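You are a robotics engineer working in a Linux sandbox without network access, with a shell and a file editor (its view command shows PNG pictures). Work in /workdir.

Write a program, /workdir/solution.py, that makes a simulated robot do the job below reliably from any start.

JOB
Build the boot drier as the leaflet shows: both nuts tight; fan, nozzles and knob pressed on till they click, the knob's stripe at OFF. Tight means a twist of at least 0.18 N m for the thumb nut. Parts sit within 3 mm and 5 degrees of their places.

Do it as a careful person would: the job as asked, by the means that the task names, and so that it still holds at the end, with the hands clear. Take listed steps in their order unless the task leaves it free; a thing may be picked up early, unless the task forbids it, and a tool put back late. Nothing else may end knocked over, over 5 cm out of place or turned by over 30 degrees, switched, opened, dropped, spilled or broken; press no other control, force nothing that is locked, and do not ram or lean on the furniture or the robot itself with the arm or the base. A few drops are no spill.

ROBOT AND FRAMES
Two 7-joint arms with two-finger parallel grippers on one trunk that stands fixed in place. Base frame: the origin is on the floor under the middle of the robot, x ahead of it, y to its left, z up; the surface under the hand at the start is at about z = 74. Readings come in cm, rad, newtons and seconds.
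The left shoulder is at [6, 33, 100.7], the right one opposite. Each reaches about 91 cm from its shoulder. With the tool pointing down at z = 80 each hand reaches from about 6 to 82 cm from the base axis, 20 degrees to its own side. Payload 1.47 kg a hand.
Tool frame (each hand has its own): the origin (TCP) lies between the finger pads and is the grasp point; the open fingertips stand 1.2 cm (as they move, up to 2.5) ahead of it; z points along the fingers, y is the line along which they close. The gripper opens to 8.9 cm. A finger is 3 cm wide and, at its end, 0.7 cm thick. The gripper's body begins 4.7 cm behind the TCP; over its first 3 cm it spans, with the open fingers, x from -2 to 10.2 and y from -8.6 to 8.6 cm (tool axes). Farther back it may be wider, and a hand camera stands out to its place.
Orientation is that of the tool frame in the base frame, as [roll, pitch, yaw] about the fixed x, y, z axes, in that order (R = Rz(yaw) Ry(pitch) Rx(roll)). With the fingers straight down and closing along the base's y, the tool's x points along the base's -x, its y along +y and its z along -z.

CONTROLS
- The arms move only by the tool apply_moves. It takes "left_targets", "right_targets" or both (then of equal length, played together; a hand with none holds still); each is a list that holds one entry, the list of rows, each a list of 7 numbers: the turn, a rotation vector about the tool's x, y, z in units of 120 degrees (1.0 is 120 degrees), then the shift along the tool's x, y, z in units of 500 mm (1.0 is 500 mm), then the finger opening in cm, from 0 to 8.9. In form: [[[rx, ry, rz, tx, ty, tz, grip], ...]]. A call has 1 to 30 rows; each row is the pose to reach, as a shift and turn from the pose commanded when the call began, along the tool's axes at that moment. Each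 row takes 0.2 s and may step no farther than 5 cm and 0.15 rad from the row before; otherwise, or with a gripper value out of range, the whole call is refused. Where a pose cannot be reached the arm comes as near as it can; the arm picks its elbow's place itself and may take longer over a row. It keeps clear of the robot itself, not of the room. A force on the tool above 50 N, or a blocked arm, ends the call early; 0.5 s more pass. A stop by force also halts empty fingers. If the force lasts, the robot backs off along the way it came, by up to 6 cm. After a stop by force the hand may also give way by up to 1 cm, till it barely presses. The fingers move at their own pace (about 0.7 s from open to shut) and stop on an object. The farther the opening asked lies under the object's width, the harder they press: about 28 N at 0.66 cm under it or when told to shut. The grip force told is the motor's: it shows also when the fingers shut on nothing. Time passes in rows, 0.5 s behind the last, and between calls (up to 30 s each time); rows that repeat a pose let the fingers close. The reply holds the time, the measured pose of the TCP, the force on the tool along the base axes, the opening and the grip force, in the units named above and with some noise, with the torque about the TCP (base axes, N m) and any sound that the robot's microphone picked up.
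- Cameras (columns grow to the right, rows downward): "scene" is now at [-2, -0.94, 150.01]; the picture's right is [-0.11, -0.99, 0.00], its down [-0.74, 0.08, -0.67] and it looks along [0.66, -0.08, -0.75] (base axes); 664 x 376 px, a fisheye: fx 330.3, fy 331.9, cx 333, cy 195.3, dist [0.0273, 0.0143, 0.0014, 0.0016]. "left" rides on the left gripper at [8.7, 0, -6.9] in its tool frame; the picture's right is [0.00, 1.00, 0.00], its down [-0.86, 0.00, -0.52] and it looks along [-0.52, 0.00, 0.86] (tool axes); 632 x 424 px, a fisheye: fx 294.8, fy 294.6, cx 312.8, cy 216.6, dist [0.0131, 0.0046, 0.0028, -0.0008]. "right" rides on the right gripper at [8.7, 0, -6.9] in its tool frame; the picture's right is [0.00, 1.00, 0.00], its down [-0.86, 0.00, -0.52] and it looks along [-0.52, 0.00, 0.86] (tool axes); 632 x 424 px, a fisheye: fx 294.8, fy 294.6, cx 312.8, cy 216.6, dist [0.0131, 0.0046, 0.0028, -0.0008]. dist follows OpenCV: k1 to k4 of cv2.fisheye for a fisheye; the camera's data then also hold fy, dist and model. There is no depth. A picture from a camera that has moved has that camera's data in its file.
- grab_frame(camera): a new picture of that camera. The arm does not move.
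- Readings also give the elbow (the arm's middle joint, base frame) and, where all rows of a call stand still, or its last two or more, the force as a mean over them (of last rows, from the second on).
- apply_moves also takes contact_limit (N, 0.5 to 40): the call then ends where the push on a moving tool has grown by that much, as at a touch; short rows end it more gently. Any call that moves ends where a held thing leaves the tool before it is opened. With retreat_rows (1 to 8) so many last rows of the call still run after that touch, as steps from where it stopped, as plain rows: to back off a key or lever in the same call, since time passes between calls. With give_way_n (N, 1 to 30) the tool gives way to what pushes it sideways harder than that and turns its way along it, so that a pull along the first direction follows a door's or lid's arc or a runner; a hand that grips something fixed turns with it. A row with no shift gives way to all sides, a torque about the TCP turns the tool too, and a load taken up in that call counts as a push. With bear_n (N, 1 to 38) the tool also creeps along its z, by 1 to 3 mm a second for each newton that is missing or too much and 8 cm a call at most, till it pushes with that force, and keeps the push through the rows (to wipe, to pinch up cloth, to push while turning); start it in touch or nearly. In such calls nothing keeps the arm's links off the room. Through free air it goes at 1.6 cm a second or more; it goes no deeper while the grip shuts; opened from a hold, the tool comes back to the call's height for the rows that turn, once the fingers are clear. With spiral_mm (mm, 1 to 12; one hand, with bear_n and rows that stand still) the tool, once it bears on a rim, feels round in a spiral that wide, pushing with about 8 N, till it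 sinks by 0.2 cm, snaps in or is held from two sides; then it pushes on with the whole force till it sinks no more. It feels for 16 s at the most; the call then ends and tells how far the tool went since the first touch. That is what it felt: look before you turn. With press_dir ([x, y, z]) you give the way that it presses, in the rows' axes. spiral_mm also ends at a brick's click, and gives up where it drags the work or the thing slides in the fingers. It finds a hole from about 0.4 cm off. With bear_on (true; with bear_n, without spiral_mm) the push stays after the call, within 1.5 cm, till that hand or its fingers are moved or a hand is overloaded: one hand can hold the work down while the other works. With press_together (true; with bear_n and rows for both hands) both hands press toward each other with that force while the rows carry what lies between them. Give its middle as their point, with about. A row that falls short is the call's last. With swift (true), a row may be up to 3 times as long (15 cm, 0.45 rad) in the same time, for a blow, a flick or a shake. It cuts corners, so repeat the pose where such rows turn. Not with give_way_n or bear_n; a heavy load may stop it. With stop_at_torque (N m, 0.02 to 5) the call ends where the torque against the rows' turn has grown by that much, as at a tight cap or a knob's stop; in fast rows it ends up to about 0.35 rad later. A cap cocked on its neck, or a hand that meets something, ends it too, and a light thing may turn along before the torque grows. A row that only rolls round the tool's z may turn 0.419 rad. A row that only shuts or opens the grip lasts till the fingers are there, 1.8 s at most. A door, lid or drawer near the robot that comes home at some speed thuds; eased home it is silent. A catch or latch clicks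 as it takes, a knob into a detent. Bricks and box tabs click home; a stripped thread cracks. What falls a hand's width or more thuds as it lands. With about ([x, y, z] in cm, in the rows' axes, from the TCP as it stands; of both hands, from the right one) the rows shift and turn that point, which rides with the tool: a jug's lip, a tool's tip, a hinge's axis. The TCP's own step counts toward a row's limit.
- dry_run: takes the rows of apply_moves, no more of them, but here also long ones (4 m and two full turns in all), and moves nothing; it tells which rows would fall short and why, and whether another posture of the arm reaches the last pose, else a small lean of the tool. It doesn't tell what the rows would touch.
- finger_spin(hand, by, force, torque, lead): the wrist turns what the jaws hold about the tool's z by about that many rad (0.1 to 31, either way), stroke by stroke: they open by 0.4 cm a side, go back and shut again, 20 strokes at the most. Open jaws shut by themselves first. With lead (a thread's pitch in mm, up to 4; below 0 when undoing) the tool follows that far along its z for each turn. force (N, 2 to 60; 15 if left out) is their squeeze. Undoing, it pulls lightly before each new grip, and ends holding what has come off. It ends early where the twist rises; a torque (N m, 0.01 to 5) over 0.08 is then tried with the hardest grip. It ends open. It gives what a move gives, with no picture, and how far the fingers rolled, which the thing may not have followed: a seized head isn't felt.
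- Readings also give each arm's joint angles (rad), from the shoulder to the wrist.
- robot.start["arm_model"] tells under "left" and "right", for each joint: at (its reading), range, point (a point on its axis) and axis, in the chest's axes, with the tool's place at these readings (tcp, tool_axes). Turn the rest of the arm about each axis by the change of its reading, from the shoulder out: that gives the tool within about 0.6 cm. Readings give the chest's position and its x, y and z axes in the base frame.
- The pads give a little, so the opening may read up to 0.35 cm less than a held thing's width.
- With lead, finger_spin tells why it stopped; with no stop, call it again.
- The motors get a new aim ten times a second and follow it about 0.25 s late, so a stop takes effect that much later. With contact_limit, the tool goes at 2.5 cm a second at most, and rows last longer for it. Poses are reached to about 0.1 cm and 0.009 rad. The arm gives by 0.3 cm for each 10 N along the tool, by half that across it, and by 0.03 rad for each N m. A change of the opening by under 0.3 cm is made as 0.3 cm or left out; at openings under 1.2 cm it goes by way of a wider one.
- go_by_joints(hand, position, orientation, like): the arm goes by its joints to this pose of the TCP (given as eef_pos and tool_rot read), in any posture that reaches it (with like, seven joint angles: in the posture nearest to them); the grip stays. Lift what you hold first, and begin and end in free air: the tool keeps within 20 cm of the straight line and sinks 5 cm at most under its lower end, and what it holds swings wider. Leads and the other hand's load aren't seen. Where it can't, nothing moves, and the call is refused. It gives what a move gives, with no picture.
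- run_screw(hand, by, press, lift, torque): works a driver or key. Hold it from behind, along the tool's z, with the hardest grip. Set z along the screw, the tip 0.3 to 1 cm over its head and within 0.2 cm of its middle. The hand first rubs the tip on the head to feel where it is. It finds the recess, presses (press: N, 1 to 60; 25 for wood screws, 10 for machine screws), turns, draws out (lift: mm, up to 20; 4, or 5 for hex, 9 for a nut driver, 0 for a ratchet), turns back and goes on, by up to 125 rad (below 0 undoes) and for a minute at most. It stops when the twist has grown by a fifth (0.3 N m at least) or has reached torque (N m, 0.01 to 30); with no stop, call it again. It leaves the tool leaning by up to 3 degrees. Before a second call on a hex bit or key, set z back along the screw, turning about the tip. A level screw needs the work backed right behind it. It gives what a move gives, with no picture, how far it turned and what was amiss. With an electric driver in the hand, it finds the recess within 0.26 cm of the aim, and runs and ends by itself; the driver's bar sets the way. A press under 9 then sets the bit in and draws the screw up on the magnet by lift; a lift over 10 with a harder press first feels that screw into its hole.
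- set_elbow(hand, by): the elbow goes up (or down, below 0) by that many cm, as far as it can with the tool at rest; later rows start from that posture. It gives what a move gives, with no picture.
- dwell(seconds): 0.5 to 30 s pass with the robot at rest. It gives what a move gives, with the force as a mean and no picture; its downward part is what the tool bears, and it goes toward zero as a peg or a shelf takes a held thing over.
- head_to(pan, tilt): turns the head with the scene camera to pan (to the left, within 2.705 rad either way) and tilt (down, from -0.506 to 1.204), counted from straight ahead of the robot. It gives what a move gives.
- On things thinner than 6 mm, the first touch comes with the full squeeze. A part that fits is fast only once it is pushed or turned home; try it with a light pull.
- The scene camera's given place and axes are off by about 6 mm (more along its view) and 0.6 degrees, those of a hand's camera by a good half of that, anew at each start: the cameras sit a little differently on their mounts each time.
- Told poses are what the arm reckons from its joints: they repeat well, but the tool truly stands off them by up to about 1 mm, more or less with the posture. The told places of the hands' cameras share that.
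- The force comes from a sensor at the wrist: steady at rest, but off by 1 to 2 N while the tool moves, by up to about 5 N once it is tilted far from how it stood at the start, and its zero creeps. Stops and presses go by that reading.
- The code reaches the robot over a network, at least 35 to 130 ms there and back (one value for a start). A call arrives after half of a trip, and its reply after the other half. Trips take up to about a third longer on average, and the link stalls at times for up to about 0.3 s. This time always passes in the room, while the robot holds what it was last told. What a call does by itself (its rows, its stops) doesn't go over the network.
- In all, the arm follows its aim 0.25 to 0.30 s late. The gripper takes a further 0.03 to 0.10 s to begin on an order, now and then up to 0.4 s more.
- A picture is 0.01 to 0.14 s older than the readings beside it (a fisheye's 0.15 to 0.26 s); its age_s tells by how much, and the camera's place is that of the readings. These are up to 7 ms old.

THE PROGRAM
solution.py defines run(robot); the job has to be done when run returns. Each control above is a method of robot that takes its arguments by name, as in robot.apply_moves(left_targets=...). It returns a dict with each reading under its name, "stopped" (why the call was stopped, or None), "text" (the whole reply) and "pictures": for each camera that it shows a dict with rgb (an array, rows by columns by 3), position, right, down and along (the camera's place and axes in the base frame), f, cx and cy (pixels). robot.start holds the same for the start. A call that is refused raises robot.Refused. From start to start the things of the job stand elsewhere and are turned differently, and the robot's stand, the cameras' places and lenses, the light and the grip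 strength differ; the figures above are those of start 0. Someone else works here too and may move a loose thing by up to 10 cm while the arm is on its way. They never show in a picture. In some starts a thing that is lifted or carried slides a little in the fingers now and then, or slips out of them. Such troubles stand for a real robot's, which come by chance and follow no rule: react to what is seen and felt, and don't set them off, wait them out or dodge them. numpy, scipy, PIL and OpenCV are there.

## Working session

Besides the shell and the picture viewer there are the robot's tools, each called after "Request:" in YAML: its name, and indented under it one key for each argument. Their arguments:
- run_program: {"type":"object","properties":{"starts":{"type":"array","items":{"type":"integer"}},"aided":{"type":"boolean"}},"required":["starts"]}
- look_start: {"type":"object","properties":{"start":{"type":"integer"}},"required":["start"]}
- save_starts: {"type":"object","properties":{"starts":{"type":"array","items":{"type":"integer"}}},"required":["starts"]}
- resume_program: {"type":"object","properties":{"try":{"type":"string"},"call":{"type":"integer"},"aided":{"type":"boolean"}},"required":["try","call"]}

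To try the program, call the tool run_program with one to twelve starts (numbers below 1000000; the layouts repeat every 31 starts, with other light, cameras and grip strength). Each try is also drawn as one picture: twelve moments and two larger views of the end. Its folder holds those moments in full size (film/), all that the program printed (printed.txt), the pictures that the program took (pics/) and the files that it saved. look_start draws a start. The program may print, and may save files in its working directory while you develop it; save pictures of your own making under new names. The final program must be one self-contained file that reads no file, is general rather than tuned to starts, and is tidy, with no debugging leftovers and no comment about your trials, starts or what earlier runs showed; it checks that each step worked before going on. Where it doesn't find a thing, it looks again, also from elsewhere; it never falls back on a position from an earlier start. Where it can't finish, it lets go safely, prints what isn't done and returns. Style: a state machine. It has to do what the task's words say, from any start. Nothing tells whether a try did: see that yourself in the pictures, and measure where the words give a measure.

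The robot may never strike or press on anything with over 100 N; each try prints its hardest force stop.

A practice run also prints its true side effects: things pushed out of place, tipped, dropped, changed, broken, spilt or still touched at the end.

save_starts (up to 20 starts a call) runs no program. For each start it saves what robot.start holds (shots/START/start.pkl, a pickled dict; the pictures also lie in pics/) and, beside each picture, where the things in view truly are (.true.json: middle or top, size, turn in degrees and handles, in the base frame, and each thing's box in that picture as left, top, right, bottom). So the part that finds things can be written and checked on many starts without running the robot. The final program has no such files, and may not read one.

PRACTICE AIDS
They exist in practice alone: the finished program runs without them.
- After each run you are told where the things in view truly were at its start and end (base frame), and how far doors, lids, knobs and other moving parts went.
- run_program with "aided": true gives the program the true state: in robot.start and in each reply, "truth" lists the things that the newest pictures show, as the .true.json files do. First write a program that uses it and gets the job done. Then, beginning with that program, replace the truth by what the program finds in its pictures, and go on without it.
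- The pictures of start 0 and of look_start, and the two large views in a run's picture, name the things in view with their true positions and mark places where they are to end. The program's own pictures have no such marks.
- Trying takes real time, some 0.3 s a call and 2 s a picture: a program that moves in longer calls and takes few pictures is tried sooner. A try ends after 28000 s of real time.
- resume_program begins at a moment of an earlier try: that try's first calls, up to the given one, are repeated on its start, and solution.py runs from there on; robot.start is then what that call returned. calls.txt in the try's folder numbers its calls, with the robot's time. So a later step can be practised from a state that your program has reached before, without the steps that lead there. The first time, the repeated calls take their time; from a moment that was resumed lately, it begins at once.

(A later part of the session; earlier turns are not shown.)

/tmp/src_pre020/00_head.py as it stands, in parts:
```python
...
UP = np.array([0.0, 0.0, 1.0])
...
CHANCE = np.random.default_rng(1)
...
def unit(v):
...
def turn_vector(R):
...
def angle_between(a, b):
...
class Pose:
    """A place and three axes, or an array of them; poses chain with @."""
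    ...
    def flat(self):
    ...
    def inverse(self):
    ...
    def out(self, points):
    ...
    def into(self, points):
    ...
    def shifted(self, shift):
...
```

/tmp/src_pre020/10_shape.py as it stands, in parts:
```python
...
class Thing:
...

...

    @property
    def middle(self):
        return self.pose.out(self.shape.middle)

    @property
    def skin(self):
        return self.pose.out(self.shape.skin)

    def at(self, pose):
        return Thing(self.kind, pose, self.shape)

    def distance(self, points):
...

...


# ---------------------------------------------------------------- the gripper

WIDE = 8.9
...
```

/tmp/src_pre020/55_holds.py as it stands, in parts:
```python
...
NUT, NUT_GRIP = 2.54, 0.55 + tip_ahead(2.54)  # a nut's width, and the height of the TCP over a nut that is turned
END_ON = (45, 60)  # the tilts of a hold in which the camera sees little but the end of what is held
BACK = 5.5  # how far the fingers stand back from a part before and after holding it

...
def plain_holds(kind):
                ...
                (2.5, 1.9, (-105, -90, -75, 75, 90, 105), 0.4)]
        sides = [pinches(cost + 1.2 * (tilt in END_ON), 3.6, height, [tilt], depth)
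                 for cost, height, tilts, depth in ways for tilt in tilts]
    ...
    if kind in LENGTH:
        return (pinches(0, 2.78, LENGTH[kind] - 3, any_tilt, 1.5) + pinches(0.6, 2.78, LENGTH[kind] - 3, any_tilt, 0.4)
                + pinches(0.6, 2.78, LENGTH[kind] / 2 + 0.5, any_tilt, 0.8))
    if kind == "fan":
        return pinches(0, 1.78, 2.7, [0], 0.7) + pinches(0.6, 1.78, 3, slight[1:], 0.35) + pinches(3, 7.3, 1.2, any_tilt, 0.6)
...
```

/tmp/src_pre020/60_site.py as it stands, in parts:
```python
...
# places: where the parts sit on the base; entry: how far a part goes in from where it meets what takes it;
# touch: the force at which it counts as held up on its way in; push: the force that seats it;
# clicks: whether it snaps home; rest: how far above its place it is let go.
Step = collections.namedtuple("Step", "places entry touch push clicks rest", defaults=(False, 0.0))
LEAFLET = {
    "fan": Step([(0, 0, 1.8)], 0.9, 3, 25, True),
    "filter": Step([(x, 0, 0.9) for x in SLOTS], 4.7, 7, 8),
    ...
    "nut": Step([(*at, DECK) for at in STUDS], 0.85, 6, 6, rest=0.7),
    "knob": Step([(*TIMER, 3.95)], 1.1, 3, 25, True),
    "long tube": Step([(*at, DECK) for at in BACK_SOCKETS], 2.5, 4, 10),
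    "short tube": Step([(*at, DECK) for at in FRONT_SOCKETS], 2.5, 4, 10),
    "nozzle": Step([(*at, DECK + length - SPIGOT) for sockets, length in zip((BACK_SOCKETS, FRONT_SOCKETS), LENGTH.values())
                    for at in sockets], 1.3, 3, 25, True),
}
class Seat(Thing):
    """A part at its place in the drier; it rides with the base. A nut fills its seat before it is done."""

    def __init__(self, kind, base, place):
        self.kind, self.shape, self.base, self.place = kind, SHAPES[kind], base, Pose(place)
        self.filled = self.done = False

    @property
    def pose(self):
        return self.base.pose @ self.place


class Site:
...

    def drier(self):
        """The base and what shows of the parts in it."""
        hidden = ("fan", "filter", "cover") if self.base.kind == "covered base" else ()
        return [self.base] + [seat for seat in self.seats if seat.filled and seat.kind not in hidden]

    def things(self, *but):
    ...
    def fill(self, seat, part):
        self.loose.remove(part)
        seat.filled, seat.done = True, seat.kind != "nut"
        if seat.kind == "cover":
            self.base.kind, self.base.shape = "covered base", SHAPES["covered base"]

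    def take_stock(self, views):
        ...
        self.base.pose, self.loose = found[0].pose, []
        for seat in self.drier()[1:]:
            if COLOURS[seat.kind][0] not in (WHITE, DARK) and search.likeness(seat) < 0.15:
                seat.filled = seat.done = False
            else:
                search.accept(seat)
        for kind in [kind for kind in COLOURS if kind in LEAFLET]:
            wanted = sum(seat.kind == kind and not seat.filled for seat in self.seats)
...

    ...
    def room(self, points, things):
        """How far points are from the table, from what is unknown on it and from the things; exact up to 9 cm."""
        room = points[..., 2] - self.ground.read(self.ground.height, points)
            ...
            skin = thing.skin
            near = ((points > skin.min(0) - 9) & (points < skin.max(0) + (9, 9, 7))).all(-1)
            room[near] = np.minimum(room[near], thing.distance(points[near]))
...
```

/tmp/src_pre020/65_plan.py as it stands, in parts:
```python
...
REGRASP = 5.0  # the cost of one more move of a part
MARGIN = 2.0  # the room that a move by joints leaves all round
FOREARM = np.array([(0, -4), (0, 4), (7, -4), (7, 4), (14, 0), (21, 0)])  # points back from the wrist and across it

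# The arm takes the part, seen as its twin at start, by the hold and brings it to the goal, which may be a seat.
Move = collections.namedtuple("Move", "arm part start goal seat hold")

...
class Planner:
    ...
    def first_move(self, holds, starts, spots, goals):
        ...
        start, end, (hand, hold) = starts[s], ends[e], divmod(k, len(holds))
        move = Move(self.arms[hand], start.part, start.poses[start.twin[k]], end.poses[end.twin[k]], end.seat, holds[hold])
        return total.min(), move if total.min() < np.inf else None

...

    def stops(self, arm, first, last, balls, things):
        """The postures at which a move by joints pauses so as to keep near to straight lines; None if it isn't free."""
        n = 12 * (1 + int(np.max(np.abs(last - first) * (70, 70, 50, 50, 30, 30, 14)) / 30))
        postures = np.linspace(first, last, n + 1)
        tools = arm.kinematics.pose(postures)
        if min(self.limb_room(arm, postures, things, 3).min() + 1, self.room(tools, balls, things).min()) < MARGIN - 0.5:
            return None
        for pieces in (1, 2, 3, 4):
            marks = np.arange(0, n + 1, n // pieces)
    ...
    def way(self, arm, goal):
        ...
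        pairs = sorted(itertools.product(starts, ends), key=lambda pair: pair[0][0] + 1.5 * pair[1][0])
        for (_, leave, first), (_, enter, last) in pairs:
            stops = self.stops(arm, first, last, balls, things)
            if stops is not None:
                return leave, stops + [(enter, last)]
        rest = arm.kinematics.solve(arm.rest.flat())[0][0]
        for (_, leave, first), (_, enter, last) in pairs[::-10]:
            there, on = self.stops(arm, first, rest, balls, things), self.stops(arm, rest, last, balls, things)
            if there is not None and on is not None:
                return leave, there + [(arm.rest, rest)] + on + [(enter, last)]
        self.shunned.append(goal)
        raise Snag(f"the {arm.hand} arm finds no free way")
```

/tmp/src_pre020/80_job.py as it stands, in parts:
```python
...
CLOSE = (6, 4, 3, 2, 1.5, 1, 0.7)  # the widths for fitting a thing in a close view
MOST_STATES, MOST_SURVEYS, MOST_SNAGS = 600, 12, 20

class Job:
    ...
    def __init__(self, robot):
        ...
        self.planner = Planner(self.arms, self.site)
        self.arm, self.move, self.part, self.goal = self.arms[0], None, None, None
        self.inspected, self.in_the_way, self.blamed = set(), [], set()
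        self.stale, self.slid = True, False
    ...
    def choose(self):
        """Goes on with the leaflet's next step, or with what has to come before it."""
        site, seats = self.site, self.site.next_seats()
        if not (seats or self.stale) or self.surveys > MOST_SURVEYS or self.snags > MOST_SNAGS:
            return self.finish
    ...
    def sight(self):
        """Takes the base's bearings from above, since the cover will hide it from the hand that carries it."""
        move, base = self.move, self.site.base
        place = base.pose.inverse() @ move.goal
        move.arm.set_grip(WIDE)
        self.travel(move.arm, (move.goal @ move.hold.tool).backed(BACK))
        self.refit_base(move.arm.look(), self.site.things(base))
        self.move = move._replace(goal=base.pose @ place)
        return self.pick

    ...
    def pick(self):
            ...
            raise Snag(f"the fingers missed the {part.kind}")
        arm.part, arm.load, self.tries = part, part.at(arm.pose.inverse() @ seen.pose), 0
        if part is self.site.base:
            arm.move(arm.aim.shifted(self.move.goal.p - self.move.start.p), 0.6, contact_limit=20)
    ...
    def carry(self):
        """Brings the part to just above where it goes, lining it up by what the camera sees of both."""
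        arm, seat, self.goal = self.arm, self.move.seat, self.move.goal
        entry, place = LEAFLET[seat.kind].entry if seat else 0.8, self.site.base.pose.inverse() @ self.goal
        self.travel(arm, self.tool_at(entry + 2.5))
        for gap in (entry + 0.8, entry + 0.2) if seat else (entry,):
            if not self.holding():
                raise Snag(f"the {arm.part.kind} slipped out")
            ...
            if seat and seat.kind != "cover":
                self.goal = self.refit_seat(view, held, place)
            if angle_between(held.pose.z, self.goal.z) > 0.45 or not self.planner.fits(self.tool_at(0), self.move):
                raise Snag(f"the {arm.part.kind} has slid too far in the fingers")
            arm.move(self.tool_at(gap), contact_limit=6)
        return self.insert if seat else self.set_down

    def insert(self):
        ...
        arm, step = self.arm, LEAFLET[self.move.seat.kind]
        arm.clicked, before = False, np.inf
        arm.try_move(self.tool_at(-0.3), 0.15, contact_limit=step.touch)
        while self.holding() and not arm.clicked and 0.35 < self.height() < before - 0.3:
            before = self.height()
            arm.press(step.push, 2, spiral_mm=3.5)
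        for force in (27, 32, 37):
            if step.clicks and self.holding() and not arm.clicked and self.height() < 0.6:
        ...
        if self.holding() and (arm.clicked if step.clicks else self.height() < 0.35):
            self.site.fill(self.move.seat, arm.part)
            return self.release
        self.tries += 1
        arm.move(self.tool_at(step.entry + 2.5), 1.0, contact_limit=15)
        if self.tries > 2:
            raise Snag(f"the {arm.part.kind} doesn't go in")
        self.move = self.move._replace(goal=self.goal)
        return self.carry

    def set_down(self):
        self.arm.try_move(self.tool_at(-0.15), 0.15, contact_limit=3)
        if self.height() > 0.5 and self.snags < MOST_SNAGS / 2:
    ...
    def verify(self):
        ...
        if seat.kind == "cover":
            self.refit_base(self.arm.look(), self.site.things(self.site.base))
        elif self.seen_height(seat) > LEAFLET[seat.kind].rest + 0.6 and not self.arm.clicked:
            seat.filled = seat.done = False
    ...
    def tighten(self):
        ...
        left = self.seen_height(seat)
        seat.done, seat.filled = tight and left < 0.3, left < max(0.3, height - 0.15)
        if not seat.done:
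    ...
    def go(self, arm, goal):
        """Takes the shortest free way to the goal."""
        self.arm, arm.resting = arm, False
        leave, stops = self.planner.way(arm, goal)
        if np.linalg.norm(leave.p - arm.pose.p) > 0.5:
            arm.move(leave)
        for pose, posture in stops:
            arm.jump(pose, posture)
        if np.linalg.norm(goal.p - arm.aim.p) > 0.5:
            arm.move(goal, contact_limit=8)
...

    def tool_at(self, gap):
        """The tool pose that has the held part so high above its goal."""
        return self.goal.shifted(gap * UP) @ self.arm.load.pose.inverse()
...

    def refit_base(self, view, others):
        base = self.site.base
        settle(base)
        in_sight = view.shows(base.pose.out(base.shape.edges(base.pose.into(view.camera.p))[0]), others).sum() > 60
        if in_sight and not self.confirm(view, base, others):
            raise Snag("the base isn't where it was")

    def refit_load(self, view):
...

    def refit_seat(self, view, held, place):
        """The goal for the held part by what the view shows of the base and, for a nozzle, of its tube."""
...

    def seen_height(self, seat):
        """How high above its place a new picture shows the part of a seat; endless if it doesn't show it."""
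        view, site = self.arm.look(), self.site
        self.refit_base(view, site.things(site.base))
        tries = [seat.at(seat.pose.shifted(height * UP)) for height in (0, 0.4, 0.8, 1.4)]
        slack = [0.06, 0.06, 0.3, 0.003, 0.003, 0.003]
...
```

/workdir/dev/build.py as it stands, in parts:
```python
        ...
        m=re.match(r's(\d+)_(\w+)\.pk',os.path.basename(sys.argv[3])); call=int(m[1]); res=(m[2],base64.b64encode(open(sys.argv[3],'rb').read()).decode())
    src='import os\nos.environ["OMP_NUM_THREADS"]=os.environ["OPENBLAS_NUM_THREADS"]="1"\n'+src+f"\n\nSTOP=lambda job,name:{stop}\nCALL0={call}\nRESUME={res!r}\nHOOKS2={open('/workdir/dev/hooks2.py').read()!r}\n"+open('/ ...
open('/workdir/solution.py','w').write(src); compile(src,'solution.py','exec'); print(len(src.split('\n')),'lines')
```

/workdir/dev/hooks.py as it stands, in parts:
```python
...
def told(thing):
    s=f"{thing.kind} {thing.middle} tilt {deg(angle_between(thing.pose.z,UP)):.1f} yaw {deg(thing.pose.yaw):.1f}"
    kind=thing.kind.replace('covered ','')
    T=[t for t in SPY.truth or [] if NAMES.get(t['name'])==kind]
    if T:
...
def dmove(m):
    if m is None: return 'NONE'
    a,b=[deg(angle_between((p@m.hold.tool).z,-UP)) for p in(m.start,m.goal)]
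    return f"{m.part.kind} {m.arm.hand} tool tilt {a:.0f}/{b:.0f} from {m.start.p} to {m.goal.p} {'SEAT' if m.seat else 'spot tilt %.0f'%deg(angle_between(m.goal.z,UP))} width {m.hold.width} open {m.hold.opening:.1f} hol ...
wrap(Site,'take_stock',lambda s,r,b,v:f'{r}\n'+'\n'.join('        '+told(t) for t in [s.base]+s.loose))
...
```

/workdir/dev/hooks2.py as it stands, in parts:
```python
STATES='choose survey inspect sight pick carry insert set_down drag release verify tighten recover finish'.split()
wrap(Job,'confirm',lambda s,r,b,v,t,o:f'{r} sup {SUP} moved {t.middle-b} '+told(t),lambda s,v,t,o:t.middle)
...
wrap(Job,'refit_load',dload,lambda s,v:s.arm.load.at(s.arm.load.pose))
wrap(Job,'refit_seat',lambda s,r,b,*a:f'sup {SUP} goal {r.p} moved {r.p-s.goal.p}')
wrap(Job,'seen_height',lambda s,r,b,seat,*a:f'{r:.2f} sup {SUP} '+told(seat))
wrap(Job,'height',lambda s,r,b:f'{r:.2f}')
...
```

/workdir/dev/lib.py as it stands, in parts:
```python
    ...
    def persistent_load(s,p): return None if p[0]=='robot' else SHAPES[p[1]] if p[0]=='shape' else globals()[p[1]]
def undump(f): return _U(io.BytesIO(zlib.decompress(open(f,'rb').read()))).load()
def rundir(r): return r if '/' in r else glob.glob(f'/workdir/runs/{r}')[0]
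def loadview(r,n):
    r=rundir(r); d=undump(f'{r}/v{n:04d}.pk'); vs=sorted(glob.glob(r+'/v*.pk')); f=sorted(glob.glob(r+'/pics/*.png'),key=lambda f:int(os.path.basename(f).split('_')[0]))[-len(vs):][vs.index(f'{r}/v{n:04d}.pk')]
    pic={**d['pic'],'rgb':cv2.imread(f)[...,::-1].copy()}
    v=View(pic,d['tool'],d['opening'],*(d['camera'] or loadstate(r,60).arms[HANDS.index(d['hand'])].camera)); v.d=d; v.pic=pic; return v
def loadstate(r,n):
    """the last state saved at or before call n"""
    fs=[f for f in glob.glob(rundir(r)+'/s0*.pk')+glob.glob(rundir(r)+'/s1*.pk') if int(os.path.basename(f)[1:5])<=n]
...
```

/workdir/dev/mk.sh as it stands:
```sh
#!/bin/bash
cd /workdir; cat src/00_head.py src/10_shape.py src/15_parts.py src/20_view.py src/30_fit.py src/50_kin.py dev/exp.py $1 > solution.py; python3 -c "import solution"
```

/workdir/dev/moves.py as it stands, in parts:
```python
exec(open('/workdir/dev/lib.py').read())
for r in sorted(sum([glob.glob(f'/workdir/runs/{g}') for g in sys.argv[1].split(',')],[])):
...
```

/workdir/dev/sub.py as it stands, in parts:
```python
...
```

```bash
cd /workdir && python3 - <<'E'
exec(open('dev/sub.py').read())
# ---- ways
sub('src/65_plan.py',
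"""MARGIN = 2.0  # the room that a move by joints leaves all round
""",
"""MARGIN = 2.0  # the room that a move by joints leaves all round at its ends
""",
"""# The arm takes the part, seen as its twin at start, by the hold and brings it to the goal, which may be a seat.
""",
"""# The arm takes the part, seen as its twin at start, by the hold and brings it to the goal.
# If the move ends in a seat, the goal is told in the seat's frame.
""",
"""        move = Move(self.arms[hand], start.part, start.poses[start.twin[k]], end.poses[end.twin[k]], end.seat, holds[hold])
""",
"""        goal = (end.seat.pose.inverse() if end.seat else Pose()) @ end.poses[end.twin[k]]
        move = Move(self.arms[hand], start.part, start.poses[start.twin[k]], goal, end.seat, holds[hold])
""",
'''    def stops(self, arm, first, last, balls, things):
        """The postures at which a move by joints pauses so as to keep near to straight lines; None if it isn't free."""
        n = 12 * (1 + int(np.max(np.abs(last - first) * (70, 70, 50, 50, 30, 30, 14)) / 30))
        postures = np.linspace(first, last, n + 1)
        tools = arm.kinematics.pose(postures)
        if min(self.limb_room(arm, postures, things, 3).min() + 1, self.room(tools, balls, things).min()) < MARGIN - 0.5:
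            return None
''',
'''    def stops(self, arm, first, last, balls, things, caution):
        """The poses and postures at which a move by joints pauses so as to keep near to straight lines.

        None if the move isn't free. Midway, where the arm may stray, it needs more room by the caution.
        """
        sweep = np.max(np.abs(last - first) * (70, 70, 50, 50, 30, 30, 14))
        n = 12 * (1 + int(sweep / 30))
        postures = np.linspace(first, last, n + 1)
        tools = arm.kinematics.pose(postures)
        stray = caution * np.minimum(sweep / 20 * (1 - np.abs(np.linspace(-1, 1, n + 1))), 1)
        if (self.room(tools, balls, things).min(1) - stray).min() < MARGIN - 0.5:
            return None
        if self.limb_room(arm, postures, things, 3).min() < MARGIN - 1.5:
            return None
''',
"""        for (_, leave, first), (_, enter, last) in pairs:
            stops = self.stops(arm, first, last, balls, things)
            if stops is not None:
                return leave, stops + [(enter, last)]
        rest = arm.kinematics.solve(arm.rest.flat())[0][0]
        for (_, leave, first), (_, enter, last) in pairs[::-10]:
            there, on = self.stops(arm, first, rest, balls, things), self.stops(arm, rest, last, balls, things)
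            if there is not None and on is not None:
                return leave, there + [(arm.rest, rest)] + on + [(enter, last)]
""",
"""        for caution, ((_, leave, first), (_, enter, last)) in itertools.product((4, 1.5, 0), pairs):
            stops = self.stops(arm, first, last, balls, things, caution)
            if stops is not None:
                return leave, stops + [(enter, last)]
        rest = arm.kinematics.solve(arm.rest.flat())[0][0]
        for (_, leave, first), (_, enter, last) in pairs[::-10]:
            there, on = (self.stops(arm, *ends, balls, things, 0) for ends in ((first, rest), (rest, last)))
            if there is not None and on is not None:
                return leave, there + [(arm.rest, rest)] + on + [(enter, last)]
""")
sub('src/60_site.py',
"""from the things; exact up to 9 cm.""","""from the things; exact up to 11 cm.""",
"""(points > skin.min(0) - 9) & (points < skin.max(0) + (9, 9, 7))""","""(points > skin.min(0) - 11) & (points < skin.max(0) + 11)""",
'''    """A part at its place in the drier; it rides with the base. A nut fills its seat before it is done."""

    def __init__(self, kind, base, place):
        self.kind, self.shape, self.base, self.place = kind, SHAPES[kind], base, Pose(place)
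        self.filled = self.done = False

    @property
    def pose(self):
        return self.base.pose @ self.place
''',
'''    """A part at its place in the drier; it rides with the base. A nut fills its seat before it is made fast."""

    def __init__(self, kind, base, place):
        self.kind, self.shape, self.base, self.place = kind, SHAPES[kind], base, Pose(place)
        self.filled = self.fast = False

    @property
    def pose(self):
        return self.base.pose @ self.place

    @property
    def done(self):
        return self.filled and self.fast
''',
'''    def drier(self):
        """The base and what shows of the parts in it."""
        hidden = ("fan", "filter", "cover") if self.base.kind == "covered base" else ()
        return [self.base] + [seat for seat in self.seats if seat.filled and seat.kind not in hidden]
''',
'''    def open_seats(self):
        """The seats that can be seen; the cover, once on, counts as a piece of the base."""
        hidden = ("fan", "filter", "cover") if self.base.kind == "covered base" else ()
        return [seat for seat in self.seats if seat.kind not in hidden]

    def drier(self):
        """The base and what shows of the parts in it."""
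        return [self.base] + [seat for seat in self.open_seats() if seat.filled]
''',
"""        seat.filled, seat.done = True, seat.kind != "nut"
""","""        seat.filled, seat.fast = True, seat.kind != "nut"
""",
"""        for seat in self.drier()[1:]:
            if COLOURS[seat.kind][0] not in (WHITE, DARK) and search.likeness(seat) < 0.15:
                seat.filled = seat.done = False
            else:
                search.accept(seat)
""",
"""        for seat in self.open_seats():
            if (seat.filled or seat.fast) and COLOURS[seat.kind][0] not in (WHITE, DARK):
                seat.filled = search.likeness(seat) > 0.15
            if seat.filled:
                search.accept(seat)
""",
"""# touch: the force at which it counts as held up on its way in; push: the force that seats it;
# clicks: whether it snaps home; rest: how far above its place it is let go.
Step = collections.namedtuple("Step", "places entry touch push clicks rest", defaults=(False, 0.0))
""",
"""# touch: the force at which it counts as held up on its way in; push: the force that seats it; feel: how wide, in mm,
# it is moved about to find its way in; clicks: whether it snaps home; rest: how far above its place it is let go.
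Step = collections.namedtuple("Step", "places entry touch push feel clicks rest", defaults=(3.5, False, 0.0))
TUBE_TOPS = [(*at, DECK + LENGTH[kind] - SPIGOT) for kind, sockets in zip(LENGTH, (BACK_SOCKETS, FRONT_SOCKETS))
             for at in sockets]
""",
"""0.9, 3, 25, True),""","""0.9, 3, 25, clicks=True),""",
"""1.1, 3, 25, True),""","""1.1, 3, 25, clicks=True),""",
"""for at in BACK_SOCKETS], 2.5, 4, 10),""","""for at in BACK_SOCKETS], 2.5, 4, 10, feel=5.5),""",
"""for at in FRONT_SOCKETS], 2.5, 4, 10),""","""for at in FRONT_SOCKETS], 2.5, 4, 10, feel=4),""",
"""Step([(*at, DECK + length - SPIGOT) for sockets, length in zip((BACK_SOCKETS, FRONT_SOCKETS), LENGTH.values())
                    for at in sockets], 1.3, 3, 25, True),""","""Step(TUBE_TOPS, 1.3, 3, 25, clicks=True),""")
sub('src/55_holds.py',
"""        return (pinches(0, 2.78, LENGTH[kind] - 3, any_tilt, 1.5) + pinches(0.6, 2.78, LENGTH[kind] - 3, any_tilt, 0.4)
                + pinches(0.6, 2.78, LENGTH[kind] / 2 + 0.5, any_tilt, 0.8))
""",
"""        ways = [(0, LENGTH[kind] - 3, 1.5), (0.6, LENGTH[kind] - 3, 0.4), (0.6, LENGTH[kind] / 2 + 0.5, 0.8)]
        return [hold for (cost, height, depth), tilt in itertools.product(ways, any_tilt)
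                for hold in pinches(cost + 0.8 * (tilt in END_ON[kind]), 2.78, height, [tilt], depth)]
""",
"""(tilt in END_ON), 3.6""","""(tilt in END_ON[kind]), 3.6""",
"""END_ON = (45, 60)  # the tilts of a hold in which the camera sees little but the end of what is held
""",
"""END_ON = {"nozzle": (45, 60), **dict.fromkeys(LENGTH, (-30, -15, 0))}  # tilts at which the camera sees a held part end-on
""")
sub('src/10_shape.py',
"""# ---------------------------------------------------------------- the gripper
""",
'''class Group:
    """Several things as one rigid shape, in the frame of the first."""

    def __init__(self, things):
        self.members = [thing.at(things[0].pose.inverse() @ thing.pose) for thing in things]
        self.middle, self.radius = things[0].shape.middle, things[0].shape.radius

    def edges(self, eye):
        found = []
        for member in self.members:
            points, along, outward, paint = member.shape.edges(member.pose.into(eye))
            points, seen = member.pose.out(points), np.ones(len(points), bool)
            for other in self.members:
                if other is not member:
                    seen[seen] = ~other.hides(points[seen], eye, 0.05)
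            found.append((points[seen], along[seen] @ member.pose.R.T, outward[seen] @ member.pose.R.T, paint[seen]))
        return [np.concatenate(column) for column in zip(*found)]


# ---------------------------------------------------------------- the gripper
''')
sub('src/80_job.py',
"""MOST_STATES, MOST_SURVEYS""",
"""NUDGES = np.array([(0, 0), (0.15, 0), (-0.15, 0), (0, 0.13), (0, -0.13), (0.3, 0), (-0.3, 0)])  # to the camera and across
MOST_STATES, MOST_SURVEYS""",
"""        self.arm, self.move, self.part, self.goal = self.arms[0], None, None, None
""","""        self.arm, self.move, self.part = self.arms[0], None, None
""",
"""        site, seats = self.site, self.site.next_seats()
        if not (seats""","""        site, seats, self.tries = self.site, self.site.next_seats(), 0
        if not (seats""",
"""        move, base = self.move, self.site.base
        place = base.pose.inverse() @ move.goal
        move.arm.set_grip(WIDE)
        self.travel(move.arm, (move.goal @ move.hold.tool).backed(BACK))
        self.refit_base(move.arm.look(), self.site.things(base))
        self.move = move._replace(goal=base.pose @ place)
""",
"""        arm = self.move.arm
        arm.set_grip(WIDE)
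        self.travel(arm, (self.goal @ self.move.hold.tool).backed(BACK))
        self.refit_base(arm.look())
""",
"""        arm.part, arm.load, self.tries = part, part.at(arm.pose.inverse() @ seen.pose), 0
""","""        arm.part, arm.load = part, part.at(arm.pose.inverse() @ seen.pose)
""",
"""        arm, seat, self.goal = self.arm, self.move.seat, self.move.goal
        entry, place = LEAFLET[seat.kind].entry if seat else 0.8, self.site.base.pose.inverse() @ self.goal
        self.travel(arm, self.tool_at(entry + 2.5))
        for gap in (entry + 0.8, entry + 0.2) if seat else (entry,):
""",
"""        arm, seat = self.arm, self.move.seat
        entry = LEAFLET[seat.kind].entry if seat else 0.6
        self.travel(arm, self.tool_at(entry + 2.5))
        for gap in (0.8, 0.2, 0.2, 0.2) if seat else (0.2,):
""",
"""                self.goal = self.refit_seat(view, held, place)
""","""                self.refit_base(view, held)
""",
"""            arm.move(self.tool_at(gap), contact_limit=6)
        return""",
"""            arm.move(self.tool_at(entry + gap), contact_limit=6)
            miss = self.goal.inverse() @ held.pose
            if gap < 0.5 and np.linalg.norm(miss.p[:2]) < 0.25 and np.linalg.norm(turn_vector(miss.R)) < 0.05:
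                break
        return""",
"""        arm.clicked, before = False, np.inf
        arm.try_move(self.tool_at(-0.3), 0.15, contact_limit=step.touch)
        while self.holding() and not arm.clicked and 0.35 < self.height() < before - 0.3:
            before = self.height()
            arm.press(step.push, 2, spiral_mm=3.5)
""",
"""        arm.clicked, highest = False, 3.0
        if arm.try_move(self.tool_at(step.entry - 0.5), 0.08, contact_limit=3):
            arm.try_move(self.tool_at(-0.3), 0.15, contact_limit=step.touch)
        while self.holding() and not arm.clicked and 0.35 < self.height() < highest:
            highest = self.height() - 0.3
            arm.press(step.push, 2, spiral_mm=step.feel)
""",
"""        self.tries += 1
        arm.move(self.tool_at(step.entry + 2.5), 1.0, contact_limit=15)
        if self.tries > 2:
            raise Snag(f"the {arm.part.kind} doesn't go in")
        self.move = self.move._replace(goal=self.goal)
        return self.carry
""",
"""        arm.move(arm.pose.shifted((step.entry + 2.5 - self.height()) * UP), 1.0, contact_limit=15)
        if self.tries + 1 == len(NUDGES):
            raise Snag(f"the {arm.part.kind} doesn't go in")
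        self.tries += 1
        return self.carry
""",
"""            self.refit_base(self.arm.look(), self.site.things(self.site.base))
        elif""","""            self.refit_base(self.arm.look())
        elif""",
"""            seat.filled = seat.done = False
""","""            seat.filled = seat.fast = False
""",
"""        seat.done, seat.filled = tight""","""        seat.fast, seat.filled = tight""",
'''        self.arm, arm.resting = arm, False
        leave, stops = self.planner.way(arm, goal)
        if np.linalg.norm(leave.p - arm.pose.p) > 0.5:
            arm.move(leave)
''',
'''        self.arm, arm.resting = arm, False
        for _ in range(3):
            leave, stops = self.planner.way(arm, goal)
            if np.linalg.norm(leave.p - arm.pose.p) < 0.5:
                break
            arm.move(leave)
''',
'''        """Takes the shortest free way to the goal."""''','''        """Takes the shortest free way to the goal, planning anew from the posture in which it gets clear."""''',
'''    def tool_at(self, gap):
''',
'''    @property
    def goal(self):
        """Where the part is to go. A seat rides with the base, and each new try at it aims a little aside."""
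        if not self.move.seat:
            return self.move.goal
        goal = self.move.seat.pose @ self.move.goal
        across = (goal @ self.move.hold.tool).R[:, 1]
        return goal.shifted(NUDGES[self.tries] @ [np.cross(UP, across), across])

    def tool_at(self, gap):
''',
'''    def refit_base(self, view, others):
        base = self.site.base
        settle(base)
        in_sight = view.shows(base.pose.out(base.shape.edges(base.pose.into(view.camera.p))[0]), others).sum() > 60
        if in_sight and not self.confirm(view, base, others):
            raise Snag("the base isn't where it was")
''',
'''    def refit_base(self, view, *apart):
        """Refines the base's pose by its edges and those of the parts that are fast in it, but for those set apart."""
        site = self.site
        settle(site.base)
        members = [site.base] + [seat for seat in site.open_seats() if seat.done and seat not in apart]
        drier, others = Thing("drier", site.base.pose, Group(members)), [*site.things(self.arm.part, *members), *apart]
        edges = drier.pose.out(drier.shape.edges(drier.pose.into(view.camera.p))[0])
        if view.shows(edges, others).sum() > 60 and not self.confirm(view, drier, others):
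            raise Snag("the base isn't where it was")
        site.base.pose = drier.pose
''',
open('src/80_job.py').read().split("    def refit_seat")[1].split("    def seen_height")[0].join(["    def refit_seat",""]),"",
"""        self.refit_base(view, site.things(site.base))
""","""        self.refit_base(view, seat)
""")
sub('dev/hooks2.py',"""wrap(Job,'refit_seat',lambda s,r,b,*a:f'sup {SUP} goal {r.p} moved {r.p-s.goal.p}')
""","")
sub('dev/hooks.py',"""    a,b=[deg(angle_between((p@m.hold.tool).z,-UP)) for p in(m.start,m.goal)]
""","""    if m.seat: m=m._replace(goal=m.seat.pose@m.goal)
    a,b=[deg(angle_between((p@m.hold.tool).z,-UP)) for p in(m.start,m.goal)]
""","""    kind=thing.kind.replace('covered ','')
""","""    kind=thing.kind.replace('covered ','').replace('drier','base')
""","""w{r[h+'_gripper_width']}", extra or''' '''""".replace("''' '''",""),"""w{r[h+'_gripper_width']}", (f"q{np.array(r[h+'_joint angles'])}" if name=='go_by_joints' or not opts else ''), extra or""")
sub('dev/lib.py',"""def undump(f): return _U(io.BytesIO(zlib.decompress(open(f,'rb').read()))).load()
""","""def undump(f):
    o=_U(io.BytesIO(zlib.decompress(open(f,'rb').read()))).load()
    if isinstance(o,Job) and 'goal' in o.__dict__:
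        for s in o.site.seats: s.fast=s.__dict__['done']
        if o.move and o.move.seat:
            inv=o.move.seat.pose.inverse(); g=inv@o.move.goal; o.move=o.move._replace(goal=Pose(LEAFLET[o.move.seat.kind].rest*UP,level(0*UP,g.yaw).R)); o.tries=0
    return o
""")
E
python3 dev/build.py dev && grep -n "done" src/80_job.py
```

```text
2003 lines
32:        if not self.in_the_way and not self.slid and any(seat.kind == "nut" and not seat.done for seat in site.seats):
209:        if not seat.done:
230:        """Lets go of what is held, rests both arms and tells what isn't done."""
235:        left = collections.Counter(seat.kind for seat in self.site.seats if not seat.done)
236:        print("Not done: " + ", ".join(f"{n} x {kind}" for kind, n in left.items()) if left else "The boot drier is built.")
315:        members = [site.base] + [seat for seat in site.open_seats() if seat.done and seat not in apart]
```

```bash
cd /workdir && cat > /tmp/g2.py <<'E'
exec(open('/workdir/dev/lib.py').read())
import subprocess,re
L=subprocess.run("python3 dev/ins.py '016_*,018_*,019_*'",shell=True,capture_output=True,text=True).stdout.strip().split('\n')
D=collections.defaultdict(list)
for l in L[int(sys.argv[1])::2]:
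    r,n=l.split()[0],int(l.split()[1][1:])
    if r=='019_start13' and n>430: continue
    try: job=loadstate(r,n)
    except Exception as e: print(r,n,e); continue
    seat=job.move.seat; k=seat.kind
    if k=='cover': continue
    v=loadview(r,viewnums(r,0,n)[-1]); held=job.arm.load.at(v.tool@job.arm.load.pose)
    B=[t for t in v.d['truth'] if NAMES.get(t['name'])=='base']
    if not B: continue
    b=B[0]
    if k=='nozzle':
        T=[t for t in v.d['truth'] if 'tube' in t['name']]; true=np.array(min(T,key=lambda t:np.linalg.norm(np.array(t['centre'][:2])-seat.pose.p[:2]))['centre'][:2])
    else: true=(level(b['centre'],np.radians(b['yaw']))@Pose((0,2.5,0))@seat.place).p[:2]
    old=seat.pose.p[:2]-true
    job.site.base.pose=job.site.base.pose.shifted((CHANCE.normal(size=3)*.07)*(1-UP))
    t=time.time()
    try: job.refit_base(v,held)
    except Snag as e: print(r,n,k,e)
    c=unit((v.camera.p-held.middle)[:2]); F=np.array([c,[-c[1],c[0]]])
    D[k].append(np.r_[F@old,F@(seat.pose.p[:2]-true),time.time()-t])
pickle.dump(dict(D),open(f'/tmp/g2_{sys.argv[1]}.pk','wb'))
E
(python3 /tmp/g2.py 0 & python3 /tmp/g2.py 1; wait); python3 - <<'E'
import pickle,numpy as np
np.set_printoptions(precision=2,suppress=True)
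a,b=[pickle.load(open(f'/tmp/g2_{k}.pk','rb')) for k in (0,1)]
for k in a:
    v=np.array(a[k]+b.get(k,[])); print(k,len(v),'mean',v.mean(0),'sd',v.std(0),'max',abs(v).max(0))
E
```

```text
fan 28 mean [ 0.03 -0.    0.03 -0.    0.26] sd [0.05 0.06 0.05 0.06 0.06] max [0.18 0.14 0.18 0.14 0.4 ]
filter 59 mean [ 0.03 -0.01  0.03 -0.01  0.36] sd [0.07 0.07 0.07 0.08 0.08] max [0.2  0.19 0.2  0.2  0.52]
nut 50 mean [ 0.04 -0.01  0.04 -0.01  0.21] sd [0.08 0.09 0.08 0.09 0.05] max [0.24 0.25 0.24 0.25 0.32]
knob 24 mean [ 0.   -0.01  0.   -0.01  0.21] sd [0.12 0.09 0.11 0.08 0.06] max [0.24 0.19 0.22 0.19 0.33]
long tube 58 mean [0.08 0.03 0.08 0.04 0.3 ] sd [0.13 0.09 0.13 0.09 0.06] max [0.38 0.19 0.36 0.2  0.41]
short tube 47 mean [0.04 0.02 0.04 0.02 0.38] sd [0.11 0.09 0.09 0.08 0.08] max [0.31 0.27 0.28 0.26 0.49]
nozzle 95 mean [-0.01  0.01 -0.02  0.01  0.41] sd [0.15 0.11 0.09 0.08 0.09] max [0.56 0.37 0.28 0.22 0.63]
```

```bash
cd /workdir && cat > /tmp/w.py <<'E'
exec(open('/workdir/dev/lib.py').read())
_s=Planner.stops; last=[0,0]
def stops(s,*a): last[0]=a[-1]; last[1]+=1; return _s(s,*a)
Planner.stops=stops
R=[]
for f in sorted(glob.glob('/workdir/runs/019_*/s0*_carry.pk'))[::2]+sorted(glob.glob('/workdir/runs/019_*/s0*_pick.pk'))[::2]:
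    j=undump(f); arm=j.move.arm; last[1]=0
    goal=j.tool_at((LEAFLET[j.move.seat.kind].entry if j.move.seat else .6)+2.5) if 'carry' in f else (j.move.start@j.move.hold.tool).backed(BACK)
    t=time.time()
    try: leave,st=j.planner.way(arm,goal); R.append((last[0],time.time()-t,np.linalg.norm(leave.p-arm.pose.p),np.linalg.norm(st[-1][0].p-goal.p),last[1]))
    except Snag as e: print(f,e); continue
    if last[0]<4 or R[-1][1]>3: print(f[14:],np.array(R[-1]))
R=np.array(R); print(len(R),R.mean(0),R.max(0),np.percentile(R,90,axis=0))
E
(python3 /tmp/w.py > /tmp/o0 2>&1 & (python3 dev/reg.py load '01[689]_*' knob; python3 dev/reg.py inspect '01[689]_*' knob) > /tmp/o1 2>&1; wait); cat /tmp/o0 /tmp/o1
```

```text
019_start16/s0584_carry.pk [  1.5    2.97  27.    15.   360.  ]
237 [ 3.99  0.37  7.15  5.05 52.44] [  4.     2.97  32.96  27.   360.  ] [  4.    0.9  19.   15.  150. ]
016_start12 196 knob [41.58 -0.78 82.52] err 0.03 tilt 0/0 dyaw 1.8
50 cases 30 s
019_start11 199 True knob [ 54.75 -32.97  75.91] err 0.14 tilt 0/0 dyaw -2.3
28 cases 59 s
```

```bash
cd /workdir && python3 - <<'E'
exec(open('dev/sub.py').read())
sub('src/80_job.py',
"""            self.site.fill(self.move.seat, arm.part)
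            return self.release
""","""            self.site.fill(self.move.seat, arm.part)
            return self.true_up if arm.part.kind == "knob" else self.release
""",
'''    def set_down(self):
''',
'''    def true_up(self):
        """Sees whether the stripe of the knob that has clicked on is at OFF, and turns it there if it isn't."""
        arm = self.arm
        for _ in range(3):
            view = arm.look()
            knob = arm.load.at(view.tool @ arm.load.pose)
            turn_to_stripe([view], knob)
            off, axis = (self.move.seat.pose.inverse() @ knob.pose).yaw, Pose(knob.pose.p)
            if abs(off) < 0.06:
                break
            arm.try_move(axis @ level(0 * UP, -off) @ axis.inverse() @ arm.aim, stop_at_torque=0.15)
        return self.release

    def set_down(self):
''')
s=open('dev/hooks2.py').read().replace("insert set_down","insert true_up set_down")
s+='''
_tts=turn_to_stripe
def turn_to_stripe(v,k):
    _tts(v,k)
    if COUNT['true_up'] and k.pose.p[2]<79: log('    stripe',told(k),[t['yaw'] for t in SPY.truth or [] if t['name']=='boot drier base'])
_bi=Planner.build_in
def _bi2(s,parts,seats):
    m=_bi(s,parts,seats)
    if m and m.seat and m.seat.kind=='knob' and 'truth' in SPY.start and int(abs(SPY.start['left_eef_pos'][0])*100+.5)%4==0:
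        log('    KNOB EXPERIMENT'); m=m._replace(goal=m.goal@level(0*UP,.15))
    return m
Planner.build_in=_bi2
'''
open('dev/hooks2.py','w').write(s)
import pickle
for n in (21,22,23,24,25,26,30,0,7,13,18,1): print(n,int(abs(pickle.load(open(f'shots/{n}/start.pkl','rb'))['left_eef_pos'][0])*100+.5)%4,end='; ')
E
python3 dev/build.py dev "COUNT['recover']>5 or COUNT['pick']>34 or COUNT['tighten']>5 or COUNT['survey']>6 or time.time()-T0>7000"; sed -n '/def carry/,/def set_down/p' src/80_job.py
```

```text
21 1; 22 0; 23 1; 24 3; 25 1; 26 2; 30 1; 0 0; 7 3; 13 0; 18 0; 1 2; 2016 lines
    def carry(self):
        """Brings the part to just above where it goes, lining it up by what the camera sees of both."""
        arm, seat = self.arm, self.move.seat
        entry = LEAFLET[seat.kind].entry if seat else 0.6
        self.travel(arm, self.tool_at(entry + 2.5))
        for gap in (0.8, 0.2, 0.2, 0.2) if seat else (0.2,):
            if not self.holding():
                raise Snag(f"the {arm.part.kind} slipped out")
            view = arm.look()
            held = self.refit_load(view)
            if seat and seat.kind != "cover":
                self.refit_base(view, held)
            if angle_between(held.pose.z, self.goal.z) > 0.45 or not self.planner.fits(self.tool_at(0), self.move):
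                raise Snag(f"the {arm.part.kind} has slid too far in the fingers")
            arm.move(self.tool_at(entry + gap), contact_limit=6)
            miss = self.goal.inverse() @ held.pose
            if gap < 0.5 and np.linalg.norm(miss.p[:2]) < 0.25 and np.linalg.norm(turn_vector(miss.R)) < 0.05:
                break
        return self.insert if seat else self.set_down

    def insert(self):
        """Lowers the part till it touches, feels for the way in if it stands on a rim, and presses it home."""
        arm, step = self.arm, LEAFLET[self.move.seat.kind]
        arm.clicked, highest = False, 3.0
        if arm.try_move(self.tool_at(step.entry - 0.5), 0.08, contact_limit=3):
            arm.try_move(self.tool_at(-0.3), 0.15, contact_limit=step.touch)
        while self.holding() and not arm.clicked and 0.35 < self.height() < highest:
            highest = self.height() - 0.3
            arm.press(step.push, 2, spiral_mm=step.feel)
        for force in (27, 32, 37):
            if step.clicks and self.holding() and not arm.clicked and self.height() < 0.6:
                arm.press(force)
        if self.holding() and (arm.clicked if step.clicks else self.height() < 0.35):
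            self.site.fill(self.move.seat, arm.part)
            return self.true_up if arm.part.kind == "knob" else self.release
        arm.move(arm.pose.shifted((step.entry + 2.5 - self.height()) * UP), 1.0, contact_limit=15)
        if self.tries + 1 == len(NUDGES):
            raise Snag(f"the {arm.part.kind} doesn't go in")
        self.tries += 1
        return self.carry

    def true_up(self):
        """Sees whether the stripe of the knob that has clicked on is at OFF, and turns it there if it isn't."""
        arm = self.arm
        for _ in range(3):
            view = arm.look()
            knob = arm.load.at(view.tool @ arm.load.pose)
            turn_to_stripe([view], knob)
            off, axis = (self.move.seat.pose.inverse() @ knob.pose).yaw, Pose(knob.pose.p)
            if abs(off) < 0.06:
                break
            arm.try_move(axis @ level(0 * UP, -off) @ axis.inverse() @ arm.aim, stop_at_torque=0.15)
        return self.release

    def set_down(self):
```

```bash
cd /workdir && sed -i 's/+.5)%4==0/+.5)%4==3/' dev/hooks2.py && python3 dev/build.py dev "COUNT['recover']>5 or COUNT['pick']>34 or COUNT['tighten']>5 or COUNT['survey']>6 or time.time()-T0>7000" && cp -r src /tmp/src_020 && python3 -m pyflakes solution.py 2>&1 | head; bash dev/allplan.sh 2>&1 | tail -5; cat dev/allplan.sh
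```

```text
2016 lines
python3.13: No module named pyflakes
                                                     ~~~~~^^
  File "/workdir/src/80_job.py", line 156, in true_up
    knob = arm.load.at(view.tool @ arm.load.pose)
                       ^^^^^^^^^
AttributeError: 'NoneType' object has no attribute 'tool'
(DBG=1 python3 dev/plan.py 31 32 33 34 35 36 37 38 39 40 41 42 43 44 > /tmp/a.txt 2>&1 & DBG=1 python3 dev/plan.py 45 46 47 49 50 51 53 55 56 57 58 59 60 > /tmp/b.txt 2>&1; wait); cat /tmp/a.txt /tmp/b.txt | sed -E 's/ [a-z]{3}[LR](0\/0|15\/15)c[0-4]//g' | cut -c1-400
```

```bash
cd /workdir && cat dev/plan.py
```

```text
"""ideal execution of the state machine on the found layouts"""
exec(open('/workdir/dev/lib.py').read())
START=pickle.load(open('/workdir/shots/0/start.pkl','rb'))
class Fake:
    start=START
    class Refused(Exception): pass
class IdealArm(Arm):
    def __init__(s,robot,hand):
        s._p=Pose(START[hand+'_eef_pos'],Rotation.from_euler('xyz',START[hand+'_tool_rot']).as_matrix()); s._q=np.array(START[hand+'_joint angles']); s._w=WIDE
        super().__init__(robot,hand); s.camera=1; s.reply={**START,'stopped':None}
    pose=property(lambda s:s._p); joints=property(lambda s:s._q); opening=property(lambda s:s._w)
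    def try_move(s,goal,step=3,**o):
        q,ok=s.kinematics.track(s._q[None],goal.flat(),20); s._q=q[0]; s._p=s.aim=goal
        if not ok[0]: LOG.append('!short')
        return True
    def jump(s,goal,q): s._p=s.aim=goal; s._q=q; HIGH.append(goal.p[2]); return True
    def set_grip(s,w): s.grip=w; s._w=w or JOB.move.hold.width
    def press(s,*a,**k): s.clicked=True
    def spin(s,*a): s.reply['stopped']=None; return True
    def look(s): return None
Arm=IdealArm
class Ideal(Job):
    def survey(s):
        site=s.site; s.surveys+=1
        if s.surveys==1:
            T=[Thing(k,Pose(p,R)) for k,p,R in pickle.load(open(f'/workdir/dev/found/{N}.pkl','rb'))]
            site.base.pose=T[0].pose; site.boards=[t for t in T if t.kind in BOARDS]; site.loose=[t for t in T[1:] if t.kind not in BOARDS]
            site.ground.__dict__.update(pickle.load(open(f'/workdir/dev/found/g{N}.pkl','rb')))
            TR=truths(N)
            for t in list(site.loose):
                _,c,y,tilt=min((x for x in TR if x[0]==t.kind),key=lambda x:np.linalg.norm(x[1]-t.middle)); mine=np.degrees(angle_between(t.pose.z,UP))
                if t.kind in('nut','knob') and tilt<3: t.pose=level(c,np.radians(y))@Pose(-t.shape.middle); settle(t)
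                elif t.kind!='filter' and abs(180-mine-tilt)<abs(mine-tilt)-20: t.pose=flipped(t).pose; t.pose=t.pose.shifted(c-t.middle)
        elif site.next_seats(): s.snags+=8
        s.stale=s.slid=False; kind=(site.next_seats() or site.seats)[0].kind
        s.in_the_way=[p for p in site.loose if p.kind!=kind and site.gap(p,site.drier())<1.5]
        return s.choose
    def confirm(s,*a): return True
    def refit_load(s,v): return s.arm.load.at(s.arm.pose@s.arm.load.pose)
    def refit_base(s,*a): pass
    def refit_seat(s,v,h,place): return s.site.base.pose@place
    def seen_height(s,seat,*a): return 0.
    def set_down(s): s.arm.try_move(s.tool_at(0)); return s.release
    def pick(s):
        m=s.move; a,b=[np.degrees(angle_between((p@m.hold.tool).z,-UP)) for p in(m.start,m.goal)]
        LOG.append(f"{m.part.kind[:3]}{m.arm.hand[0].upper()}{a:.0f}/{b:.0f}"+('' if m.seat else f">[{np.degrees(angle_between(m.goal.z,UP)):.0f} {m.goal.p[0]:.0f},{m.goal.p[1]:.0f}]")+f"c{COST[0]:.0f}"+('*' if m.hold.opening-m.hold.width<1 else '')+(f" by {np.linalg.norm(m.goal.p-m.start.p):.1f}" if m.part.kind in BASES else ''))
        return super().pick()
    def release(s):
        p=s.arm.part; r=super().release()
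        if not s.move.seat and p.kind not in BASES:
            z=p.skin[:,2].min(); p.pose=p.pose.shifted(((TABLE if z<74.8 else 74.9)-z)*UP)
        return r
    def tighten(s):
        r=super().tighten(); LOG.append(f'T{s.arm.hand[0].upper()}{s.arm.joints[3]:.1f}'); return r
_bi=Planner.build_in
def bi(s,parts,seats):
    m=_bi(s,parts,seats)
    if m is None and os.environ.get('DBG')=='2':
        H=holds_of(parts[0].kind); n=len(H)
        for p in parts+seats:
            st=Stand(s,parts[0] if p in seats else p,p,H); ks=np.argsort(st.cost)[:5]
            _print('  ',type(p).__name__,p.middle,p.pose.z,'overhung',s.site.overhung(p,[p]),[(HANDS[k//n][0],int(k%n),round(float(H[k%n].width),1),round(np.degrees(angle_between(H[k%n].tool.z,-UP))),round(float(st.cost[k]),1)) for k in ks if st.cost[k]<99])
            if st.cost.min()==np.inf:
                tools=(st.poses[None]@joined([h.tool for h in H])[:,None]).flat(); B=np.repeat([gripper_balls(h.opening) for h in H],len(st.poses),0); r=s.room(tools,B,s.site.things(p)); rr=np.where(tools.z[:,2]<.1,r.min(1),-9)
                for k in np.argsort(-rr)[:3]:
                    b=B[k,r[k].argmin()]; c=tools[k].out(b[:3]); _print('      best room %.2f'%rr[k],'z',tools[k].z,'x',tools[k].R[:,0],'w',H[k//len(st.poses)].width,'ball',b,min((round(float(t.distance(c)),2),t.kind) for t in s.site.things(p)),'ground',s.site.ground.read(s.site.ground.height,c))
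        _print('   spots',[(t.middle.round(0).tolist(),round(float(a),1)) for t,a in s.site.spots(parts[0],2)]); s.site.loose=[]; JOB.snags=99
    return m
Planner.build_in=bi
COST=[0]; _fm=Planner.first_move
def fm(s,*a):
    r=_fm(s,*a); COST[0]=r[0]; return r
Planner.first_move=fm
Site.find_again=lambda s,p,v:True
_J=Job
def make(robot):
    global JOB; JOB=Ideal(robot); return JOB
for N in [int(a) for a in sys.argv[1:]] or SURVEYS:
    LOG=[];HIGH=[]; t0=time.time(); Job=make
    _print=print; print=lambda *a:LOG.append('«'+' '.join(map(str,a)).replace('The boot drier is built.','OK')+'»')
    run(Fake); print=_print
    print(N,f'L{N%31} {time.time()-t0:.0f}s',' '.join(LOG),flush=True)
```

```bash
cd /workdir && sed -i 's/    def refit_seat(s,v,h,place).*/    def true_up(s): return s.release/' dev/plan.py && bash dev/allplan.sh 2>&1 | tail -30
```

```text
Still running in the background as job /tmp/bash_jobs.1000/11a5255cbae4 (pid 9224).
```

```bash
cd /workdir && cat /tmp/a.txt /tmp/b.txt | sed -E 's/ [a-z]{3}[LR](0\/0|15\/15)c[0-4]//g' | cut -c1-330
```

```text
31 L0 66s shoR13/60>[0 58,-53]c9 filL28/60>[90 47,44]c26 filL45/45c8 nutR12/15c5 TR2.1 nutR30/60c12 TL2.0 nozR15/75c5 nozR45/45c10 «OK»
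32 L1 52s TR1.9 TL1.9 knoR0/0>[0 55,-51]c9 nozR15/75c5 nozR15/75c5 nozR15/75c9 nozR15/0>[90 56,-35]c21 nozR45/45c8 «OK»
33 L2 55s TL2.3 nutR15/15c5 TL1.7 nozL15/75c6 nozR15/75c6 nozL15/90c10 «Snag in carry: the left arm finds no free way» nozL15/75c8 «OK»
34 L3 67s nozR0/0>[90 64,-53]c11 filL30/60>[90 44,43]c27 filL45/45c7 TR2.0 TL1.8 nozR15/75c6 nozR15/90c8 nozR15/75c12 «OK»
35 L4 74s fanL12/12c3 filL8/0c3 TR1.9 TL2.2 nozR15/75c5 nozR15/75c6 nozL15/75c7 «OK»
36 L5 76s TR1.8 TL1.8 nozL15/75c6 nozR15/90c9 «OK»
37 L6 78s TR1.5 TL1.7 nozR15/75c6 nozL13/90c11 «OK»
38 L7 111s nozR0/0>[180 67,-6]c6 TL1.6 TL2.4 nozL0/90c7 nozL15/90c9 nozL60/30>[90 47,-21]c25 nozR15/75c6 «OK»
45 L14 61s TR1.8 TL1.8 nozR15/75c5 nozR15/75c6 nozL15/75c8 nozL15/90c12 «OK»
46 L15 38s basL0/0>[0 62,12]c0 by 4.6 TL2.0 nutR30/30c6 TL0.9 lonR30/30c3 nozL0/90c5 nozR15/75c6 «OK»
47 L16 48s nozL0/0>[90 51,43]c11 TR1.5 TR2.3 nozL15/75c5 nozR0/90c6 nozR15/75c7 nozR15/90c12 «OK»
49 L18 59s filL45/45>[90 52,15]c27 filL60/30c7 TR1.8 TL1.5 shoR0/90c6 nozR15/75c5 nozR15/75c5 nozR15/90c10 nozR30/0>[90 58,-38]c20 nozR15/75c6 «OK»
50 L19 89s shoR3/45>[0 67,-39]c5 fanL2/12c2 TL2.0 nutR15/15c5 TL1.1 nozR15/75c5 nozL21/75c7 «OK»
51 L20 86s shoR0/60>[0 67,-39]c6 basL0/0>[0 58,3]c0 by 4.6 filL8/0c3 TL2.0 TL0.9 shoR0/90c8 nozR30/60c6 «OK»
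53 L22 76s basL0/0>[0 60,3]c0 by 4.6 TL1.9 TL0.9 nozR15/75c5 nozL0/90c6 nozL45/45c7 «OK»
55 L24 87s nozR0/15>[90 66,-24]c10 TR1.5 TL1.9 knoR30/30c9 nozR5/75c5 nozR15/75c6 nozL15/90c10 «OK»
```

```bash
kill -- -$(cat /tmp/bash_jobs.1000/11a5255cbae4/pid); pkill -f dev/plan.py; cd /workdir; tail -c 300 solution.py
```

```text
a robot:job
    try: _run(SPY)
    except StopIteration: pass
    except Exception: log(traceback.format_exc()); print(traceback.format_exc()[-700:])
    print(f'sim {SPY.t:.0f}s calls {SPY.n} cpu {time.process_time():.0f} wall {time.time()-t0:.0f} rss {resource.getrusage(0).ru_maxrss/1024:.0f}MB')
```

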